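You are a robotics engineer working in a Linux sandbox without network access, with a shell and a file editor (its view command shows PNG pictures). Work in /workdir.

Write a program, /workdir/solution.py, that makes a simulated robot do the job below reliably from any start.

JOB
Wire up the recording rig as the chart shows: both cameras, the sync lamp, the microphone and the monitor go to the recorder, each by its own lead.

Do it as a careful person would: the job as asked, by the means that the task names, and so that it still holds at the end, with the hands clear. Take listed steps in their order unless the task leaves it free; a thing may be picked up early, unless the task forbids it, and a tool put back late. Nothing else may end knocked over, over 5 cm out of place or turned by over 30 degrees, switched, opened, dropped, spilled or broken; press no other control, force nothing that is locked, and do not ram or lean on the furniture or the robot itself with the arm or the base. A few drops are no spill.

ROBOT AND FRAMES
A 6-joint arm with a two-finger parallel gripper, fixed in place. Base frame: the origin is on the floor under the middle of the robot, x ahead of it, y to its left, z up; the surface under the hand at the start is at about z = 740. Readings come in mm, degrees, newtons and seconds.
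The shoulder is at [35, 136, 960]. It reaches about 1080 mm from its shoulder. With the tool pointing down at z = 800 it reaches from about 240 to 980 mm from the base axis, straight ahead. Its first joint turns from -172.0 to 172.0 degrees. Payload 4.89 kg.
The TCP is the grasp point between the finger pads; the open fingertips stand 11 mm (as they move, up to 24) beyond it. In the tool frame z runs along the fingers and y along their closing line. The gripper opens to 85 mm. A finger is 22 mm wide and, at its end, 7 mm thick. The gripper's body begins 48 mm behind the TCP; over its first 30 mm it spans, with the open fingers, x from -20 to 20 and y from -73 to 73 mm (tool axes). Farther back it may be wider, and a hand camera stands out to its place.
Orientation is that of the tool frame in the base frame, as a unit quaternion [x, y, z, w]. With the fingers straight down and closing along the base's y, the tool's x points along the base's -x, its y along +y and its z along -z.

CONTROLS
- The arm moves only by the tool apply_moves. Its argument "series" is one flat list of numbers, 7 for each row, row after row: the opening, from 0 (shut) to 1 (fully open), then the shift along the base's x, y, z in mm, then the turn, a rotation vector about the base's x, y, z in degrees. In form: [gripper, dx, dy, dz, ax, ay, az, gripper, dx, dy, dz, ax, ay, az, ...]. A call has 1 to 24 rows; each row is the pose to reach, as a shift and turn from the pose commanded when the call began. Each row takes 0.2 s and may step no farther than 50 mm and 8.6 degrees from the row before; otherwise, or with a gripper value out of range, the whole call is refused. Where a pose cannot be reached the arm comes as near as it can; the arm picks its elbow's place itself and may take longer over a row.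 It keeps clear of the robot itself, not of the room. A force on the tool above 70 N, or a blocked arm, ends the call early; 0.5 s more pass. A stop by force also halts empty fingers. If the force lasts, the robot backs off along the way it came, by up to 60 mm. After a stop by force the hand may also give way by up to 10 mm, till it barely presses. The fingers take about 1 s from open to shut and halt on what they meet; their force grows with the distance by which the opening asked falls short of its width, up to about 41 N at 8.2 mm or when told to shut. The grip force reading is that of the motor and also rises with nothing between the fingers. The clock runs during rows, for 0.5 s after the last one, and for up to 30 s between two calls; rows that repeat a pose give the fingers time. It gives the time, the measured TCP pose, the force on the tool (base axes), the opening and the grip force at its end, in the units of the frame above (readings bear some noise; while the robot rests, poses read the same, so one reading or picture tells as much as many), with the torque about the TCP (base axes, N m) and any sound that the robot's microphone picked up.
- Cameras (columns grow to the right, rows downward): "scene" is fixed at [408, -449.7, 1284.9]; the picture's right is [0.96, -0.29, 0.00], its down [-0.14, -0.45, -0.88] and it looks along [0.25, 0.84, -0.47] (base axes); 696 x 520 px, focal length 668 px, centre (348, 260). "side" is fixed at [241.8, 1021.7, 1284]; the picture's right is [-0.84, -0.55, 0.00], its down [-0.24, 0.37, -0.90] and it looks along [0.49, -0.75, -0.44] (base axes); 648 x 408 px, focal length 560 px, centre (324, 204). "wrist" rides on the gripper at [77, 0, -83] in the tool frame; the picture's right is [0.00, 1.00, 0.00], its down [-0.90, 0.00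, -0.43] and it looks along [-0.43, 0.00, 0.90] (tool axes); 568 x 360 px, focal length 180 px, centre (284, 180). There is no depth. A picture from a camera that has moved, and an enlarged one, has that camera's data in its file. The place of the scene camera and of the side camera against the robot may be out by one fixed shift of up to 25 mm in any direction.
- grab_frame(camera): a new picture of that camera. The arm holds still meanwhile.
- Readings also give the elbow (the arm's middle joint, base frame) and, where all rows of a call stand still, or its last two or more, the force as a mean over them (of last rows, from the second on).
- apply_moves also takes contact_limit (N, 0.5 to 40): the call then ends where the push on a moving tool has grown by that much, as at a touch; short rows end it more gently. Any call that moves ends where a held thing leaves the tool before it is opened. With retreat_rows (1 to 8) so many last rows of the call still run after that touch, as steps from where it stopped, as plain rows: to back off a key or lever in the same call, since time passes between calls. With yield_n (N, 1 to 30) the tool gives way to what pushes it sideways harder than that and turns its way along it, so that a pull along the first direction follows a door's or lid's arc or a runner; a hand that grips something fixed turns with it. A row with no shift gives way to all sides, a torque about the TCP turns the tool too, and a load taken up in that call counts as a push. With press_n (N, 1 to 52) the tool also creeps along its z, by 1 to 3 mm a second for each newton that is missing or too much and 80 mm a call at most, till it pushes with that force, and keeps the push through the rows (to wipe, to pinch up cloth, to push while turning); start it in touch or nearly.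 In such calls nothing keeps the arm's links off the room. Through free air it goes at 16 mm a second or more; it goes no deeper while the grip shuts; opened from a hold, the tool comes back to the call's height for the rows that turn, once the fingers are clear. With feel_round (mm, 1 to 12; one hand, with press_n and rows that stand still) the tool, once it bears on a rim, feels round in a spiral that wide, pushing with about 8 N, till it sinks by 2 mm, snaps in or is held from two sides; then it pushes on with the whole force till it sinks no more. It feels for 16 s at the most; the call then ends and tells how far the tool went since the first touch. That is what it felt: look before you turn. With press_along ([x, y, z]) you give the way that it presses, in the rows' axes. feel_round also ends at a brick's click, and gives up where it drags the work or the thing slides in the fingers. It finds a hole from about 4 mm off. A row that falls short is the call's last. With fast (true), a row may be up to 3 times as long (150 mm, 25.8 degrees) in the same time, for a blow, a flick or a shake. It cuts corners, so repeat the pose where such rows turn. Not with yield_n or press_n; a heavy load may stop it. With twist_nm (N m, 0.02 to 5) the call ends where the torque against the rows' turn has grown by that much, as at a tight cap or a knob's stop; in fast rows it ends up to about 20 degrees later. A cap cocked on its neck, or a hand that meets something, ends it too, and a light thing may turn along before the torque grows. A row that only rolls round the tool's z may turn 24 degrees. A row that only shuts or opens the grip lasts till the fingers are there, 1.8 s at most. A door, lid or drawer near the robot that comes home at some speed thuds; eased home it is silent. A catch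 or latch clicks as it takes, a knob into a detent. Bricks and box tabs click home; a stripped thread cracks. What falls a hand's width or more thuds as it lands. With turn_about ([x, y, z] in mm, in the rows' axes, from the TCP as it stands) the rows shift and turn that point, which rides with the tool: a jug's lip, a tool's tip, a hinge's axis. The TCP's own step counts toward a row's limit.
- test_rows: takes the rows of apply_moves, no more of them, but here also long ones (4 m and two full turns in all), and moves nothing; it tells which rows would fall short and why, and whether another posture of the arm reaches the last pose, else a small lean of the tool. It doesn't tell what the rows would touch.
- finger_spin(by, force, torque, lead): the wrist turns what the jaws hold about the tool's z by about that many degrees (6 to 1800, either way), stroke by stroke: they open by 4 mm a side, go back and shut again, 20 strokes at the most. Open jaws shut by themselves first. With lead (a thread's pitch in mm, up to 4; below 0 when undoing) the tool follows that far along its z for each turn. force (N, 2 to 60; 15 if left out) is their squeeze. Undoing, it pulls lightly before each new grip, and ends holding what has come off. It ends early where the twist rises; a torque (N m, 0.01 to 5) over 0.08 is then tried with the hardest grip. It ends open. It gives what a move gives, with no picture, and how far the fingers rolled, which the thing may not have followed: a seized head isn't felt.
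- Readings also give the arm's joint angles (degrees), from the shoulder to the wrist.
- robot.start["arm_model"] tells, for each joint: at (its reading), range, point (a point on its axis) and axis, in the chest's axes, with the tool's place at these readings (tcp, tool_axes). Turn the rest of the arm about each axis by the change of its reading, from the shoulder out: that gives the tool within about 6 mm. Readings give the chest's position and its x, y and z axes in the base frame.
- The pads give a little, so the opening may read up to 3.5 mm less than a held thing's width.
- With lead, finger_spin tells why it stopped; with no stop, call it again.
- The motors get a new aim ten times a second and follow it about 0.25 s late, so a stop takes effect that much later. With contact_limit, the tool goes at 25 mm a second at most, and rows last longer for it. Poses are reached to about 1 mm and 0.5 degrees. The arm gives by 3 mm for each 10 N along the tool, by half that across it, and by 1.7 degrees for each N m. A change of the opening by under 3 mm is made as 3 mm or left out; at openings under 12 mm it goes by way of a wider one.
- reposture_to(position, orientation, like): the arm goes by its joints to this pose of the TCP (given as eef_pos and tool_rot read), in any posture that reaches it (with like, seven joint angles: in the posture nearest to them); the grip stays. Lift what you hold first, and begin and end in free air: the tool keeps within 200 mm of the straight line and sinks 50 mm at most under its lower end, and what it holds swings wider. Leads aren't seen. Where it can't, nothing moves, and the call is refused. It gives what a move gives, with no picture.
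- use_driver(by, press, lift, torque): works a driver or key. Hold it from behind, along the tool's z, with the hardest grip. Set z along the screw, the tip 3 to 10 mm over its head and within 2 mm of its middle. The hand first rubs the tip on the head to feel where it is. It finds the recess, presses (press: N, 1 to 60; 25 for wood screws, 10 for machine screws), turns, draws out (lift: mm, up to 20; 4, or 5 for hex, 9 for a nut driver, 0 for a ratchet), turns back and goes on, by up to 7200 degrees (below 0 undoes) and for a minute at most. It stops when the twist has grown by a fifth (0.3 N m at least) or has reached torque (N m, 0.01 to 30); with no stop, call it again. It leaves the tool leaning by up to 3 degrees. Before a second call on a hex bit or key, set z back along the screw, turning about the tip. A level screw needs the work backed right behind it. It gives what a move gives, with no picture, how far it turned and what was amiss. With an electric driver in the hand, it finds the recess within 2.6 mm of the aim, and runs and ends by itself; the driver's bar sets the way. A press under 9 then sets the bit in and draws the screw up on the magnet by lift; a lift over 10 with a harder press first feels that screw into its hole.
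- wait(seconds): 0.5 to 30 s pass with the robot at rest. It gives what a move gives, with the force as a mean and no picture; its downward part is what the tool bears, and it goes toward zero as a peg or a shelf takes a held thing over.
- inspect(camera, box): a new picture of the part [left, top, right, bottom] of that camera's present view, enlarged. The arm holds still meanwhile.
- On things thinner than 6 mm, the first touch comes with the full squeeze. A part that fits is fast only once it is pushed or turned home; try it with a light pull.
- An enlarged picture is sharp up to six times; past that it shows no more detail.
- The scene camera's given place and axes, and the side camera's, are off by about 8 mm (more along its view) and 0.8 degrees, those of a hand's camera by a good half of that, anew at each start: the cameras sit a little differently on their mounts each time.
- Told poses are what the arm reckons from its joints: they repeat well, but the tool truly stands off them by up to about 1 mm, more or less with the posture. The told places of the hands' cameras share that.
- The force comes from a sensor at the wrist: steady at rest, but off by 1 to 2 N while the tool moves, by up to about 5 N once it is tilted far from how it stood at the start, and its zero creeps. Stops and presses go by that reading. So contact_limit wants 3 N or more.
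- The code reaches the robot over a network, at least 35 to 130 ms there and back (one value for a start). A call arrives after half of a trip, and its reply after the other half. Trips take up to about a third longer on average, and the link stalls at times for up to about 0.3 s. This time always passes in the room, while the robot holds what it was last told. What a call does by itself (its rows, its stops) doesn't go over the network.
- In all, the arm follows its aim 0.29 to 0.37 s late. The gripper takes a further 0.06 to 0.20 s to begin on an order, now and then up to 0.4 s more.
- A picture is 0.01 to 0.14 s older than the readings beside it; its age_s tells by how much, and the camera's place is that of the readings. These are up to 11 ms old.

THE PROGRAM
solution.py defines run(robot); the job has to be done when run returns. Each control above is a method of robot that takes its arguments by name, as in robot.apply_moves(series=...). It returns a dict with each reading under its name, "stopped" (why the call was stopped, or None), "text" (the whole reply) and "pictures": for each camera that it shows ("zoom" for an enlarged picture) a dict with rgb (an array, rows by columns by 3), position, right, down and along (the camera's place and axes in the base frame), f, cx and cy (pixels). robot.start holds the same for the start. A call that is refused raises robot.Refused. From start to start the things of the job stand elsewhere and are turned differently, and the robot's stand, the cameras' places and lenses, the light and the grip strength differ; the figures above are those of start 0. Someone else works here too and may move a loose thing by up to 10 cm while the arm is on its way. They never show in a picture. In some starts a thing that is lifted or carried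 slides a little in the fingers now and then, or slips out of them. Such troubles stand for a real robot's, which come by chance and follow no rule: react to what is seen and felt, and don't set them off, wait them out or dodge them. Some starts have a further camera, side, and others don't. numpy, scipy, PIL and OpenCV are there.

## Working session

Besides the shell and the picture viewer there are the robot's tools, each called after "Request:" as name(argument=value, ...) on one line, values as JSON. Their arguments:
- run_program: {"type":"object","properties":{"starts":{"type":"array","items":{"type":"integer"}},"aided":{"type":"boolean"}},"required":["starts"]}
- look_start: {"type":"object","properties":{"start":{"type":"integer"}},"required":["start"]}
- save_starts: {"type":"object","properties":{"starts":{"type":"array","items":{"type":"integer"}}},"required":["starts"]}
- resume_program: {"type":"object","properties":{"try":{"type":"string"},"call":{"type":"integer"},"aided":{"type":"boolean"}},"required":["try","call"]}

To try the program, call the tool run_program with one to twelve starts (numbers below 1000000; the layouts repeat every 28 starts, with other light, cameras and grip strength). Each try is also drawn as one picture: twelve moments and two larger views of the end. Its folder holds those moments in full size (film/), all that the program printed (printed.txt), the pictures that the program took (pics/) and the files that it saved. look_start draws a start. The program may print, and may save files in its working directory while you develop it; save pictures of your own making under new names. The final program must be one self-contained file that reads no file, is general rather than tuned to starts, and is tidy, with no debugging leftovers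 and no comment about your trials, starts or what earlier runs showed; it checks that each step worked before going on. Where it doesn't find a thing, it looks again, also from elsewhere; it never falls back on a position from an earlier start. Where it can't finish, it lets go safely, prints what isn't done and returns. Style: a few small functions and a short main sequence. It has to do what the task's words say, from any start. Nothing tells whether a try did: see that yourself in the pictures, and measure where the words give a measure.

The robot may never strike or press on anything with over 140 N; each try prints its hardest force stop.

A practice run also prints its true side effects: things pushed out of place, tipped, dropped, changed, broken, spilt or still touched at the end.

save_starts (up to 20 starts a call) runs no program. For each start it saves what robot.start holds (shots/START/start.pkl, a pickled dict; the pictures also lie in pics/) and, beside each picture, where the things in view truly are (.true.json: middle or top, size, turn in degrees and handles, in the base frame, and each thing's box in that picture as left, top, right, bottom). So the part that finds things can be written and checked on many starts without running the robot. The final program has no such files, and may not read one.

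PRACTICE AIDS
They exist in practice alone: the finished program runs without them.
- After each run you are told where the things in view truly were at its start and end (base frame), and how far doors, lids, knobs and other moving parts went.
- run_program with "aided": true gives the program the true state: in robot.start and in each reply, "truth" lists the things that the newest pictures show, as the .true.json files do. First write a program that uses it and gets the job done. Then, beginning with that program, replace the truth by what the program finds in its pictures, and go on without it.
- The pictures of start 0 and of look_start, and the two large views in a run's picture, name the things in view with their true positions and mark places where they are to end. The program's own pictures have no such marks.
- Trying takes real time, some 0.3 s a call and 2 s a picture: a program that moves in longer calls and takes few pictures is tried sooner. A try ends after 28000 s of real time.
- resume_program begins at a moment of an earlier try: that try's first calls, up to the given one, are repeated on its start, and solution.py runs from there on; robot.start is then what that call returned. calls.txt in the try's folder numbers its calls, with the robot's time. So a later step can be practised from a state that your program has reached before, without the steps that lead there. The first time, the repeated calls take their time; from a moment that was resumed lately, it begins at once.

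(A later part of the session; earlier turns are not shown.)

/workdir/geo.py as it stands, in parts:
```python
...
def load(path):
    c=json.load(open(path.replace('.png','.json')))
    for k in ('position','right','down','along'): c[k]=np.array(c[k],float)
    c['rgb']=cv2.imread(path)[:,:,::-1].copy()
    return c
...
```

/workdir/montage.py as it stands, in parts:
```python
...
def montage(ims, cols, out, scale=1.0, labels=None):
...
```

```bash
cd /workdir; ls; wc -l *.py
```

```text
arm.py
ba.py
base.py
calib.py
dev.py
geo.py
lib0.py
montage.py
pics
reach.py
rigs.pkl
rigs.py
runs
shots
solution.py
start0
v
   64 arm.py
   29 ba.py
   89 base.py
   20 calib.py
   24 dev.py
   33 geo.py
   36 lib0.py
   15 montage.py
   16 reach.py
   25 rigs.py
  215 solution.py
  566 total
```

```bash
cd /workdir; cat base.py arm.py calib.py dev.py
```

```text
import numpy as np
np.set_printoptions(suppress=True, linewidth=200)
import cv2
from scipy.optimize import least_squares
from scipy.spatial.transform import Rotation as Rot

TABLE = 740.0
UP = np.array([0.0, 0.0, 1.0])
SOCKET_HEIGHT = 42.0
PLATE = (27.2, 21.2)
HOLES = {'usb': (13.6, 9.6), 'hdmi': (15.6, 6.1), 'barrel': (7.1,), 'jack': (5.1,)}
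SOCKETS = {'white camera': (385.5, 'usb'), 'sync lamp': (291, 'barrel'), 'microphone': (201, 'jack'),
           'CAM 1': (115, 'usb'), 'SYNC': (69, 'barrel'), 'MIC': (23, 'jack'), 'PHONES': (-23, 'jack'),
           'SCREEN': (-69, 'hdmi'), 'CAM 2': (-115, 'usb'), 'monitor': (-244, 'hdmi'), 'black camera': (-382.5, 'usb')}
RECORDER = ['CAM 1', 'SYNC', 'MIC', 'PHONES', 'SCREEN', 'CAM 2']


def level(heading):
    a = np.radians(heading)
    return np.array([np.cos(a), np.sin(a), 0.0])


def attitude(heading, lean, roll=0.0):
    return Rot.from_euler('ZXY', [heading, roll, 180 - lean], degrees=True)


class View:
    def __init__(self, picture, mount=np.zeros(6)):
        self.rgb = np.asarray(picture['rgb'])
        self.f, self.centre = picture['f'], np.array([picture['cx'], picture['cy']])
        self.told = np.array(picture['position'], float), Rot.from_matrix(
            np.column_stack([picture['right'], picture['down'], picture['along']]))
        self.correct(mount)

    def correct(self, mount):
        place, turn = self.told
        self.place = place + turn.apply(mount[:3])
        self.axes = (turn * Rot.from_rotvec(mount[3:6], degrees=True)).as_matrix()
        return self

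    def pixel(self, points):
        d = (np.asarray(points) - self.place) @ self.axes
        return self.centre + self.f * d[..., :2] / np.maximum(d[..., 2:], 1e-3)

    def sample(self, points, image=None):
        uv = np.clip(self.pixel(points) - 0.5, -1e4, 1e4).astype(np.float32)
        return cv2.remap(self.rgb if image is None else image, uv[..., 0], uv[..., 1], cv2.INTER_LINEAR)


def grid(middle, right, up, width, height, step):
    a = np.arange(-round(width / 2 / step), round(width / 2 / step) + 1) * step
    b = np.arange(-round(height / 2 / step), round(height / 2 / step) + 1) * step
    return middle + a[None, :, None] * right - b[:, None, None] * up


def plate_picture(kind, width, height, step):
    p = np.abs(grid(np.zeros(3), level(0), UP, width, height, step))
    a, b = p[..., 0], p[..., 2]
    hole = HOLES[kind]
    outside = np.hypot(a, b) - hole[0] / 2 if len(hole) == 1 else np.maximum(a - hole[0] / 2, b - hole[1] / 2)
    inside = np.minimum(PLATE[0] / 2 - a, PLATE[1] / 2 - b)
    return np.clip(np.minimum(outside, inside) / step + 0.5, 0, 1).astype(np.float32)


def find_recorder(view):
    grey = cv2.GaussianBlur(np.log(view.rgb.mean(2).astype(np.float32) + 20), (0, 0), 0.8)
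    model = np.hstack([plate_picture(SOCKETS[n][1], 44, 32, 2) for n in RECORDER])
    best = (-1, None, None)
    for heading in np.arange(-16, 16.1, 1.5):
        ahead, right = level(heading), level(heading - 90)
        for distance in np.arange(120, 640, 4):
            middle = np.append(view.place[:2], TABLE + SOCKET_HEIGHT) + distance * ahead
            fit = cv2.matchTemplate(view.sample(grid(middle, right, UP, 900, 32, 2), grey), model, cv2.TM_CCOEFF_NORMED)[0]
            k = int(fit.argmax())
            if fit[k] > best[0]:
                best = (float(fit[k]), middle + right * (2 * k + model.shape[1] - 1 - 450), heading)
    return best


def find_hole(view, guess, heading, kind, reach, step=0.2):
    right = level(heading - 90)
    model = plate_picture(kind, 25, 19, step)
    patch = view.sample(grid(guess, right, UP, 25 + 2 * reach, 19 + 2 * reach, step), view.rgb.mean(2).astype(np.float32))
    fit = cv2.matchTemplate(patch, model, cv2.TM_CCOEFF_NORMED)
    i, j = np.unravel_index(fit.argmax(), fit.shape)
    if fit[i, j] < 0.7 or not (0 < i < fit.shape[0] - 1 and 0 < j < fit.shape[1] - 1):
        return None
    fine = [(a - c) / (2 * (a - 2 * b + c) - 1e-9) for a, b, c in (fit[i, j - 1:j + 2], fit[i - 1:i + 2, j])]
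    return view.pixel(guess + step * ((j + fine[0] - (fit.shape[1] - 1) / 2) * right - (i + fine[1] - (fit.shape[0] - 1) / 2) * UP))


CAMERA = np.array([77.0, 0.0, -83.0])
CAMERA_LOOK = np.array([-0.43, 0.0, 0.903])


class Hand:
    def __init__(self, robot):
        self.robot, self.reply, self.opening = robot, robot.start, 85.0
        self.mount = np.zeros(6)
        self.aim = self.place, self.turn

    place = property(lambda self: np.array(self.reply['eef_pos'], float))
    turn = property(lambda self: Rot.from_quat(self.reply['tool_rot']))
    width = property(lambda self: self.reply['grip_width'])
    force = property(lambda self: np.array(self.reply.get('mean force') or self.reply['force'], float))

    def rows(self, place, turn, step, hold):
        shift, spin = place - self.aim[0], (turn * self.aim[1].inv()).as_rotvec(degrees=True)
        n = max(1, int(np.ceil(max(np.linalg.norm(shift) / step, np.linalg.norm(spin) / 8))))
        return [float(v) for k in [*range(1, n + 1)] + [n] * hold
                for v in (self.opening / 85, *(shift * k / n), *(spin * k / n))]

    def move(self, place=None, turn=None, opening=None, step=45.0, hold=0, **options):
        place = self.aim[0] if place is None else np.array(place, float)
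        turn = self.aim[1] if turn is None else turn
        self.opening = self.opening if opening is None else opening
        self.reply = self.robot.apply_moves(series=self.rows(place, turn, step, hold), **options)
        short = np.linalg.norm(self.place - place) > 6 and np.linalg.norm(self.force) < 8
        if 'on the row\'s line' in (self.reply['stopped'] or ''):
            way = place - self.aim[0]
            self.aim = self.aim[0] + way * ((self.place - self.aim[0]) @ way) / max(way @ way, 1e-9), turn
        elif self.reply['stopped'] or 'press_n' in options or 'out of reach' in self.reply['text']:
            self.aim = self.place, self.turn
        else:
            self.aim = place, turn
        if short or options: log(' | '.join(l for l in self.reply['text'].split('\n') if l.split(':')[0] not in ('t', 'eef_pos', 'tool_rot', 'force', 'grip_width', 'joint angles', 'elbow', 'chest position', 'chest axes', 'truth') and 'joints allow' not in l))
        log('move', place.round(1), '->', self.place, 'F', self.reply['force'], 'w', self.width, self.reply['stopped'] or '', 'SNAP' * ('snap' in self.reply['text']))
        return not self.reply['stopped']

    def settle(self, place, turn):
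        self.move(place, turn, hold=1)
        for _ in range(3):
            off = place - self.place
            if np.linalg.norm(off) < 0.45:
                break
            self.move(self.aim[0] + off, turn * self.turn.inv() * self.aim[1], hold=1)
        self.aim = place, turn

    def look(self, target=None, zoom=1.0):
        view = View(self.robot.grab_frame(camera='wrist')['pictures']['wrist'], self.mount)
        if zoom == 1:
            return view
        size = np.array(view.rgb.shape[1::-1])
        half = size / zoom / 2
        middle = np.clip(view.pixel(target), half, size - half)
        box = [float(v) for v in (*(middle - half), *(middle + half))]
        return View(self.robot.inspect(camera='wrist', box=box)['pictures']['zoom'], self.mount)

    def face(self, target, turn, distance):
        self.move(target - turn.apply(CAMERA + distance * CAMERA_LOOK), turn, hold=1)

def log(*a): print(*a, file=LOG, flush=True)
LOG = open('log.txt', 'w')


def calibrate(hand, middle, heading):
    views = []
    for swing, lean, roll, distance in [(0, 20, 0, 330), (-30, 20, 0, 220), (0, 20, 20, 220), (0, 5, 0, 220),
                                        (0, 20, -20, 220), (30, 20, 0, 220), (0, 40, 0, 220)]:
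        hand.face(middle, attitude(heading + swing, lean, roll), distance)
        views.append(hand.look(middle, 2))
    def socket(x, name):
        return x[6:9] + level(x[9] + 90) * SOCKETS[name][0]
    def misfit(x):
        return np.r_[np.ravel([v.correct(x).pixel(socket(x, n)) - uv for v, n, uv in seen]), x[:3] / 30]
    x = np.r_[np.zeros(6), middle, heading]
    for reach in (9, 2, 2):
        seen = [(v, n, find_hole(v.correct(x), socket(x, n), x[9], SOCKETS[n][1], reach)) for v in views for n in RECORDER]
        seen = [s for s in seen if s[2] is not None]
        x = least_squares(misfit, x, loss='soft_l1').x
    log('calib', len(seen), x.round(2), misfit(x).std())
    hand.mount = x[:6]
    return x[6:9], x[9]


import pickle
def shot(robot, cam, P, k):
    c = View(robot.grab_frame(camera=cam)['pictures'][cam]); size = np.array(c.rgb.shape[1::-1]); half = size / k / 2
    m = np.clip(c.pixel(P), half, size - half)
    return View(robot.inspect(camera=cam, box=[float(v) for v in (*(m - half), *(m + half))])['pictures']['zoom'])
SH = {'blue': 12.5, 'yellow': 12.5, 'orange': 14, 'red': 12, 'white': 14.5}
NOSE = {'blue': 13, 'yellow': 13, 'orange': 10, 'red': 14, 'white': 9}
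def hold(lean):
    s, c = np.sin(np.radians(lean)), np.cos(np.radians(lean))
    return 8 * c + 21.3 * s + 3 + 3, 21.3 * c + 8 * s + 3 + 1 - 6.5
def pick(h, t, lean):
    c = t['name'].split()[0]; hd = t['yaw'] + 90; hd = (hd + 150) % 360 - 150
    S = np.array(t['centre']) + level(hd) * SH[c]; S[2] = 746.5
    a, b = hold(lean); P = S - level(hd) * a + UP * b
    h.move([*h.place[:2], 880]); h.move(P + [0, 0, 100], attitude(hd / 2, lean), opening=30)
    h.move(P + [0, 0, 15], attitude(hd, lean), hold=1)
    h.move(P, contact_limit=5, hold=1)
    h.move(opening=0, hold=2)
    h.look(S, 4)
    rel = h.turn.inv().apply(S - h.place)
    h.move(P + [0, 0, 60]); h.look(S + [0, 0, 60], 4)
    return rel
```

```bash
cd /workdir; cat geo.py reach.py montage.py; ls runs; ls shots/0 shots/0/pics; cat shots/0/pics/000_scene.true.json | head -c 5000
```

```text
import numpy as np, json, cv2, pickle
def load(path):
    c=json.load(open(path.replace('.png','.json')))
    for k in ('position','right','down','along'): c[k]=np.array(c[k],float)
    c['rgb']=cv2.imread(path)[:,:,::-1].copy()
    return c
def ray(c,u,v):
    d=c['along']+c['right']*(u-c['cx'])/c['f']+c['down']*(v-c['cy'])/c['f']
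    return d/np.linalg.norm(d)
def onz(c,u,v,z):
    d=ray(c,u,v); return c['position']+d*(z-c['position'][2])/d[2]
def onx(c,u,v,x):
    d=ray(c,u,v); return c['position']+d*(x-c['position'][0])/d[0]
def proj(c,P):
    d=np.asarray(P,float)-c['position']; z=d@c['along']
    return np.stack([c['cx']+c['f']*(d@c['right'])/z,c['cy']+c['f']*(d@c['down'])/z],-1)
def tri(obs):
    A=np.zeros((3,3));b=np.zeros(3)
    for c,u,v in obs:
        d=ray(c,u,v);M=np.eye(3)-np.outer(d,d);A+=M;b+=M@c['position']
    return np.linalg.solve(A,b)
def rectify(pics, origin, ex, ey, size):
    """plane image: pixel (i,j) <-> origin + j*ex + i*ey"""
    H,W=size; out=np.zeros((H,W,3),np.uint8)
    jj,ii=np.meshgrid(np.arange(W),np.arange(H))
    P=np.array(origin,float)+jj[...,None]*np.array(ex,float)+ii[...,None]*np.array(ey,float)
    for c in pics:
        uv=(proj(c,P)-0.5).astype(np.float32); h,w=c['rgb'].shape[:2]
        ok=(uv[...,0]>-0.6)&(uv[...,0]<w-0.4)&(uv[...,1]>-0.6)&(uv[...,1]<h-0.4)&((P-c['position'])@c['along']>0)
        im=cv2.remap(c['rgb'],uv[...,0],uv[...,1],cv2.INTER_LINEAR,borderMode=cv2.BORDER_REPLICATE)
        out[ok]=im[ok]
    return out
def save(name,rgb): cv2.imwrite(name,np.ascontiguousarray(rgb[:,:,::-1]) if rgb.ndim==3 else rgb)
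from base import *
import pickle
def slack(tcp,turn):
    z=turn.apply([0,0,1.]); W=tcp-242*z-[60,0,960]
    r=np.hypot(*W[:2]); q=np.arctan2(W[1],W[0])-np.arcsin(134/r)
    ax=np.array([-np.sin(q),np.cos(q),0]); d=np.cross(z,ax); d/=np.linalg.norm(d)
    return 817-np.linalg.norm(W-134*ax-100*d)
if __name__=='__main__':
    print(slack(np.array([709.1,749.4,843.2]),attitude(0,30)))
    R=pickle.load(open('rigs.pkl','rb'))
    for s,(sc,mid,hd,cam) in R.items():
        S=mid+[0,387.5,0]
        row=[]
        for L in (15,25,35,45,55,65,75):
            t=attitude(0,L); row.append(round(slack(S-[14,0,0]-t.apply([0,0,20]),t)))
        print(s,round(float(sc),2),cam,mid[:2].round(),row)
import sys, cv2, numpy as np
def montage(ims, cols, out, scale=1.0, labels=None):
    ims=[cv2.resize(i,None,fx=scale,fy=scale,interpolation=cv2.INTER_AREA if scale<1 else cv2.INTER_CUBIC) for i in ims]
    h=max(i.shape[0] for i in ims); w=max(i.shape[1] for i in ims)
    rows=(len(ims)+cols-1)//cols
    M=np.zeros((rows*h,cols*w,3),np.uint8)
    for k,i in enumerate(ims):
        if i.ndim==2: i=np.dstack([i]*3)
        r,c=divmod(k,cols); M[r*h:r*h+i.shape[0],c*w:c*w+i.shape[1]]=i
        if labels is not None: cv2.putText(M,str(labels[k]),(c*w+4,r*h+16),0,0.55,(0,255,255),2)
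    cv2.imwrite(out,M)
if __name__=='__main__':
    out,cols,scale=sys.argv[1],int(sys.argv[2]),float(sys.argv[3])
    fs=sys.argv[4:]
    montage([cv2.imread(f) for f in fs],cols,out,scale,[f[-28:] for f in fs])
003_start0
004_start0
005_start0
005_start1
005_start12
005_start13
005_start18
005_start23
005_start24
005_start4
006_start25
007_start25
008_start25
009_start25
010_start25
shots/0:
pics
start.pkl

shots/0/pics:
000_scene.json
000_scene.png
000_scene.true.json
000_side.json
000_side.png
000_side.true.json
000_wrist.json
000_wrist.png
000_wrist.true.json
{"time_s": 0.0, "things": [{"name": "blue lead", "centre": [724.0, 35.0, 743.0], "corners": [[723.0, 160.0, 746.0], [694.0, -70.0, 742.0], [719.0, -74.0, 742.0], [763.0, 154.0, 746.0]], "top_z": 746.0, "box": [431, 374, 526, 520]}, {"name": "blue plug", "centre": [727.0, 183.0, 746.0], "size": [16.0, 13.0, 51.0], "yaw": -9.0, "tilt": 90, "foot_top_z": [740.0, 753.0], "box": [419, 352, 437, 379]}, {"name": "blue plug", "centre": [767.0, 177.0, 746.0], "size": [16.0, 13.0, 51.0], "yaw": -9.0, "tilt": 90, "foot_top_z": [740.0, 753.0], "box": [448, 350, 467, 377]}, {"name": "orange lead", "centre": [552.0, 484.0, 743.0], "corners": [[541.0, 591.0, 742.0], [512.0, 586.0, 742.0], [557.0, 359.0, 746.0], [597.0, 367.0, 746.0]], "top_z": 746.0, "box": [221, 249, 298, 315]}, {"name": "orange plug", "centre": [562.0, 337.0, 746.0], "size": [13.0, 13.0, 48.0], "yaw": -168.0, "tilt": 90, "foot_top_z": [740.0, 753.0], "box": [272, 313, 288, 332]}, {"name": "orange plug", "centre": [601.0, 346.0, 746.0], "size": [13.0, 13.0, 48.0], "yaw": -168.0, "tilt": 90, "foot_top_z": [740.0, 753.0], "box": [297, 306, 313, 324]}, {"name": "red lead", "centre": [690.0, 143.0, 743.0], "corners": [[674.0, 253.0, 746.0], [661.0, 37.0, 742.0],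 [693.0, 35.0, 742.0], [709.0, 272.0, 746.0]], "top_z": 746.0, "box": [373, 331, 456, 461]}, {"name": "red plug", "centre": [662.0, 274.0, 746.0], "size": [13.0, 13.0, 52.0], "yaw": 29.0, "tilt": 90, "foot_top_z": [740.0, 753.0], "box": [346, 328, 374, 345]}, {"name": "red plug", "centre": [697.0, 293.0, 746.0], "size": [13.0, 13.0, 52.0], "yaw": 29.0, "tilt": 90, "foot_top_z": [740.0, 753.0], "box": [366, 317, 394, 334]}, {"name": "white lead", "centre": [657.0, 560.0, 743.0], "corners": [[645.0, 665.0, 742.0], [621.0, 450.0, 746.0], [655.0, 430.0, 746.0], [680.0, 666.0, 742.0]], "top_z": 746.0, "box": [283, 222, 330, 282]}, {"name": "white plug", "centre": [610.0, 432.0, 746.0], "size": [20.0, 13.0, 47.0], "yaw": 149.0, "tilt": 90, "foot_top_z": [740.0, 753.0], "box": [289, 278, 306, 295]}, {"name": "white plug", "centre": [644.0, 412.0, 746.0], "size": [20.0, 13.0, 47.0], "yaw": 149.0, "tilt": 90, "foot_top_z": [740.0, 753.0], "box": [314, 281, 330, 298]}, {"name": "yellow lead", "centre": [711.0, 636.0, 743.0], "corners": [[717.0, 744.0, 742.0], [687.0, 742.0, 742.0], [699.0, 511.0, 746.0], [738.0, 514.0, 746.0]], "top_z": 746.0, "box": [298, 205, 359, 256]}, {"name": "yellow plug", "centre": [700.0, 488.0, 746.0], "size": [16.0, 13.0, 51.0], "yaw": -177.0, "tilt": 90, "foot_top_z": [740.0, 753.0], "box": [335, 255, 350, 272]}, {"name": "yellow plug", "centre": [740.0, 490.0, 746.0], "size": [16.0, 13.0, 51.0], "yaw": -177.0, "tilt": 90, "foot_top_z": [740.0, 753.0], "box": [357, 252, 373, 268]}]}
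```

View /workdir/start0/pics/000_scene.png

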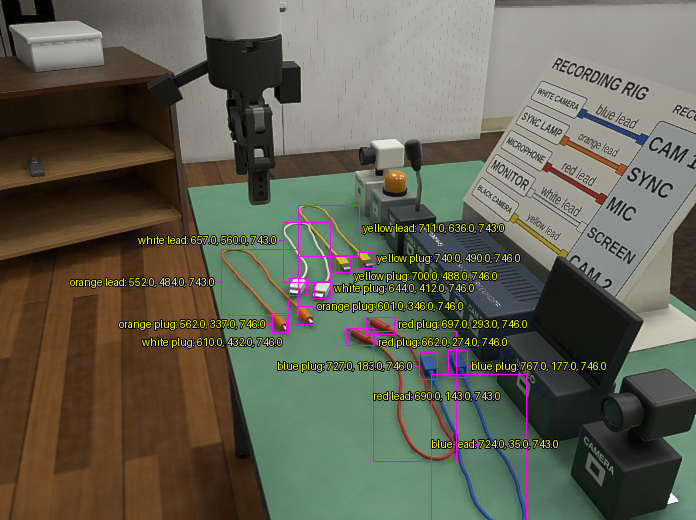

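```bash
cd /workdir; sed -n 170,220p solution.py; ls v; ls runs/005_start0/pics | head -50; ls runs/005_start0
```

```text
        x = least_squares(misfit, x, loss='soft_l1').x
    log('calib', len(seen), x.round(2), misfit(x).std())
    hand.mount = x[:6]
    return x[6:9], x[9]


import pickle
def shot(robot, cam, P, k):
    c = View(robot.grab_frame(camera=cam)['pictures'][cam]); size = np.array(c.rgb.shape[1::-1]); half = size / k / 2
    m = np.clip(c.pixel(P), half, size - half)
    return View(robot.inspect(camera=cam, box=[float(v) for v in (*(m - half), *(m + half))])['pictures']['zoom'])
SH = {'blue': 12.5, 'yellow': 12.5, 'orange': 14, 'red': 12, 'white': 14.5}
NOSE = {'blue': 13, 'yellow': 13, 'orange': 10, 'red': 14, 'white': 9}
def hold(lean):
    s, c = np.sin(np.radians(lean)), np.cos(np.radians(lean))
    return 8 * c + 21.3 * s + 3 + 3, 21.3 * c + 8 * s + 3 + 1 - 6.5
def pick(h, t, lean):
    c = t['name'].split()[0]; hd = t['yaw'] + 90; hd = (hd + 150) % 360 - 150
    S = np.array(t['centre']) + level(hd) * SH[c]; S[2] = 746.5
    a, b = hold(lean); P = S - level(hd) * a + UP * b
    h.move([*h.place[:2], 880]); h.move(P + [0, 0, 100], attitude(hd / 2, lean), opening=30)
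    h.move(P + [0, 0, 15], attitude(hd, lean), hold=1)
    h.move(P, contact_limit=5, hold=1)
    h.move(opening=0, hold=2)
    h.look(S, 4)
    rel = h.turn.inv().apply(S - h.place)
    h.move(P + [0, 0, 60]); h.look(S + [0, 0, 60], 4)
    return rel
def run(robot):
    h = Hand(robot); h.opening = 0
    head = -0.2; S = np.array([749.0, 484.6, 782.0])
    a, b = hold(25); rel = attitude(0, 25).inv().apply([a, 0, -b])
    def attempt(dy, dz, yaw, roll, pitch, depth=6.5):
        turn = attitude(head + yaw, 25 + pitch, roll)
        tip = S + [0, dy, dz]
        axis = turn.apply(attitude(0, 25).inv().apply([1, 0, 0]))
        P = tip - 13 * axis - turn.apply(rel)
        h.settle(P - level(head) * 4, turn); e = h.place - P
        h.move(P + level(head) * depth, step=1.5, hold=2)
        d = (h.place - P); f = h.force
        print('try', dy, dz, yaw, roll, pitch, e[1:].round(1), 'depth', d.round(1), f, h.reply['torque'], h.width, 'snap' in h.reply['text'])
        h.move(P - level(head) * 4, turn, step=3)
        h.look(S, 5)
    for x in [(0,0,0,0,0), (1,0,0,0,0), (-1,0,0,0,0), (0,1.5,0,0,0), (0,-1.5,0,0,0), (0,0,5,0,0), (0,0,10,0,0), (0,0,0,5,0), (0,0,0,10,0), (0,0,0,0,6),(0,0,0,0,-6),  (0,0,0,15,0), (2,0,0,0,0), (-2,0,0,0,0), (0,3,0,0,0), (0,-3,0,0,0), (0,0,0,0,0)]:
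        attempt(*x)
    attempt(0, 0, 6, 6, 0, 19)
a.png
b.png
000_scene.json
000_scene.png
000_side.json
000_side.png
000_wrist.json
000_wrist.png
002_wrist.json
002_wrist.png
003_zoom.json
003_zoom.png
004_zoom.json
004_zoom.png
005_zoom.json
005_zoom.png
006_zoom.json
006_zoom.png
007_zoom.json
007_zoom.png
008_zoom.json
008_zoom.png
011_wrist.json
011_wrist.png
012_zoom.json
012_zoom.png
013_zoom.json
013_zoom.png
014_zoom.json
014_zoom.png
015_zoom.json
015_zoom.png
016_zoom.json
016_zoom.png
017_zoom.json
017_zoom.png
calls.txt
film
film.png
pics
printed.txt
solution.py
```

```bash
cd /workdir; ls runs/008_start25/pics/*zoom.png runs/010_start25/pics/*zoom.png | head -20; python3 -c "
import pickle
from base import *
D=pickle.load(open('runs/007_start25/D.pkl','rb'))
print(type(D), len(D)); 
print(D.keys() if isinstance(D,dict) else [type(d) for d in D][:5])
"; sed -n '/^def run/,$p' runs/007_start25/solution.py
```

```text
runs/008_start25/pics/003_zoom.png
runs/008_start25/pics/007_zoom.png
runs/008_start25/pics/010_zoom.png
runs/008_start25/pics/013_zoom.png
runs/008_start25/pics/017_zoom.png
runs/008_start25/pics/020_zoom.png
runs/008_start25/pics/023_zoom.png
runs/008_start25/pics/027_zoom.png
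runs/008_start25/pics/036_zoom.png
runs/008_start25/pics/039_zoom.png
runs/008_start25/pics/044_zoom.png
runs/008_start25/pics/046_zoom.png
runs/008_start25/pics/048_zoom.png
runs/008_start25/pics/064_zoom.png
runs/008_start25/pics/066_zoom.png
runs/008_start25/pics/068_zoom.png
runs/008_start25/pics/077_zoom.png
runs/008_start25/pics/079_zoom.png
runs/008_start25/pics/089_zoom.png
runs/008_start25/pics/092_zoom.png
<class 'dict'> 12
dict_keys(['rig', 'blue', 'orange', 'red', 'white', 'hand0', 'hand1', 'white camera', 'CAM 1', 'SYNC', 'MIC', 'SCREEN'])
def run(robot):
    h = Hand(robot); D = {}
    T = [t for t in robot.start['truth'] if 'plug' in t['name']]
    h.move([450, 330, 1020], attitude(0, 25), hold=1)
    score, mid, head = find_recorder(h.look(np.array([720, 330, 780]), 2))
    mid, head = calibrate(h, mid, head)
    D['rig'] = mid, head, h.mount
    for c in ('blue', 'orange', 'red', 'white'):
        t = min([t for t in T if c in t['name']], key=lambda t: t['centre'][0]); P = np.array(t['centre'])
        h.move(P + [-40, 0, 150], attitude(0, 0))
        h.face(P, attitude(0, -25.5), 170)
        D[c] = vars(h.look(P, 6)), t
    h.move(mid + [-200, 0, 160], attitude(0, 0), opening=25)
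    for k, hd in enumerate((-30, 60)):
        h.move(mid + [-200, 0, 60], attitude(hd, 0), hold=1)
        D['hand%d' % k] = vars(shot(robot, 'side', h.place + [0, 0, 80], 1.5)), vars(shot(robot, 'scene', h.place + [0, 0, 80], 2)), h.place, h.reply['tool_rot']
    h.move(mid + [-200, 0, 60], attitude(0, 20))
    h.move(mid + [-200, 250, 60])
    for n in ('white camera', 'CAM 1', 'SYNC', 'MIC', 'SCREEN'):
        P = mid + level(head + 90) * SOCKETS[n][0]
        h.face(P, attitude(head, 30), 170)
        D[n] = vars(h.look(P, 6)), P
    pickle.dump(D, open('D.pkl', 'wb'))
```

```bash
cd /workdir; python3 -c "
import pickle,cv2
from base import *
from montage import montage
D=pickle.load(open('runs/007_start25/D.pkl','rb'))
ims=[D[c][0]['rgb'][:,:,::-1] for c in ('blue','orange','red','white')]
ims+=[cv2.imread('runs/008_start25/pics/%03d_zoom.png'%k) for k in (36,44,64,77,92)]
montage(ims,3,'v/a.png',0.7)
"
```

```text
(no output)
```

View /workdir/v/a.png

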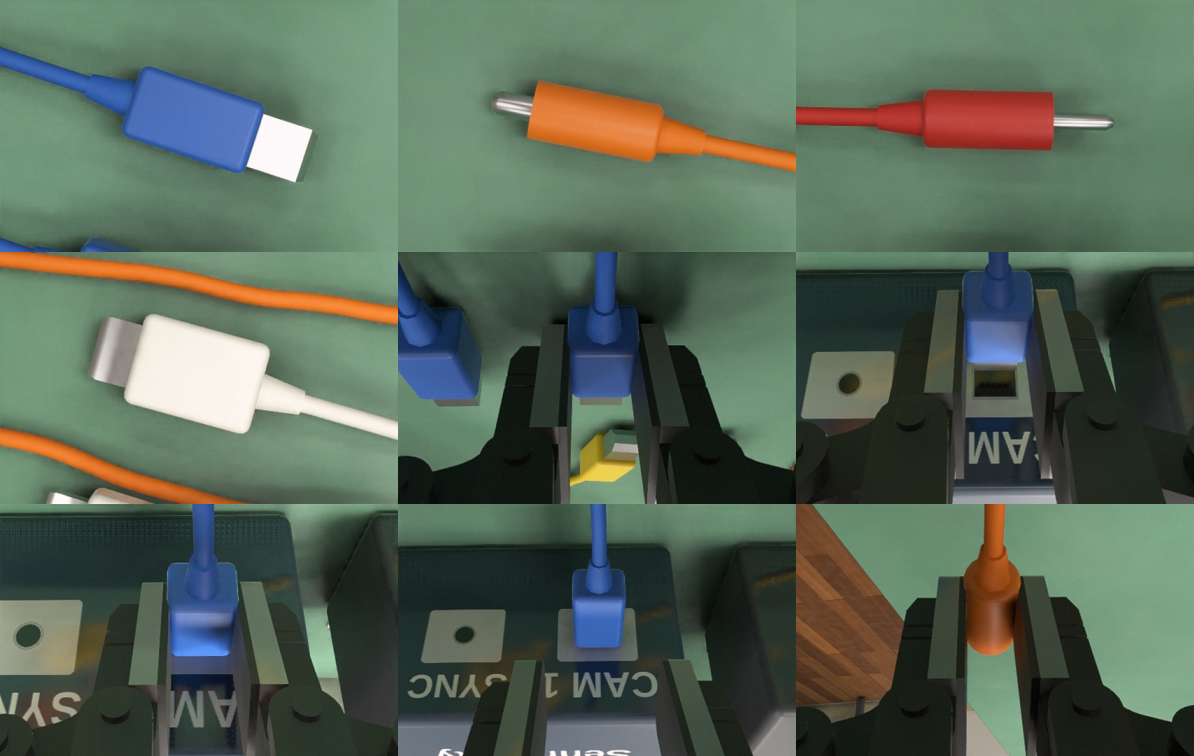

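```bash
cd /workdir; python3 -c "
import pickle,numpy as np,json
S=[pickle.load(open(f'shots/{s}/start.pkl','rb')) for s in range(28)]
print(S[0].keys())
print(S[0]['arm_model'])
print({tuple(s['chest position']) for s in S})
print([ (s['eef_pos'][2], list(s['pictures'])[-1][:2], round(s['pictures']['wrist']['f'])) for s in S])
print({t['foot_top_z'][0] for s in range(28) for t in json.load(open(f'shots/{s}/pics/000_scene.true.json'))['things'] if 'foot_top_z' in t})
"
```

```text
dict_keys(['stopped', 'text', 't', 'eef_pos', 'tool_rot', 'force', 'torque', 'grip_width', 'grasp_force', 'joint angles', 'elbow', 'chest position', 'chest axes', 'pictures', 'arm_model'])
{'at': [10.44, 2.33, 0.0, 106.72, 109.03, 90.01, 10.43], 'range': [[-170.0, 170.0], [-95.0, 112.0], [0.0, 0.0], [2.0, 164.0], [-66.0, 273.0], [-170.0, 170.0], [-175.0, 175.0]], 'point': [[60.0, 0.0, 0.0], [35.0, 135.7, 0.0], [35.0, 135.7, 0.0], [75.8, 10.0, 424.6], [440.1, 77.2, 296.7], [417.1, 202.1, 296.7], [515.4, 220.2, 196.6]], 'axis': [[0.0, 0.0, 1.0], [-0.1813, 0.9834, 0.0], [0.0, 0.0, 0.0], [-0.1813, 0.9834, 0.0], [0.1813, -0.9834, 0.0], [-0.9834, -0.1813, 0.0004], [-0.0004, -0.0002, -1.0]], 'slides': [False, False, False, False, False, False, False], 'tcp': [515.4, 220.2, 54.6], 'tool_axes': [[-1.0, -0.0002, 0.0004], [-0.0002, 1.0, -0.0002], [-0.0004, -0.0002, -1.0]]}
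{(0.1, -0.1, 959.8), (0.0, -0.0, 960.2), (0.1, -0.0, 960.0), (0.0, 0.1, 960.0), (0.2, -0.0, 960.0), (-0.1, 0.0, 960.0), (-0.1, -0.3, 959.9), (0.1, 0.1, 960.0), (-0.2, 0.0, 959.9), (-0.2, 0.1, 960.1), (-0.1, 0.0, 959.9), (0.1, -0.2, 960.2), (-0.2, 0.1, 959.8), (0.0, -0.1, 960.0), (-0.1, 0.1, 959.9), (-0.0, -0.1, 960.1), (-0.1, -0.1, 960.0), (0.1, 0.2, 960.0), (-0.1, -0.1, 960.1), (0.1, -0.1, 960.0), (-0.0, 0.0, 960.0), (0.1, 0.2, 960.2), (-0.1, -0.1, 959.8), (0.2, -0.1, 960.1), (0.1, 0.2, 959.8)}
[(1014.5, 'si', 180), (1042.8, 'si', 180), (1026.9, 'si', 180), (1079.1, 'si', 180), (1015.6, 'si', 180), (1097.2, 'si', 180), (1020.9, 'si', 180), (1030.6, 'si', 180), (1108.6, 'si', 180), (1112.4, 'si', 180), (1054.8, 'si', 180), (1032.6, 'si', 180), (1070.5, 'si', 180), (1081.2, 'si', 180), (1040.7, 'si', 180), (1076.5, 'si', 180), (1116.5, 'si', 180), (1100.8, 'si', 180), (1026.3, 'si', 180), (1074.5, 'si', 180), (1027.7, 'si', 180), (1068.3, 'si', 180), (1115.5, 'si', 180), (1097.6, 'si', 180), (1045.0, 'si', 180), (1060.3, 'si', 180), (1103.2, 'si', 180), (1100.8, 'si', 180)]
{737.0, 739.0, 740.0}
```

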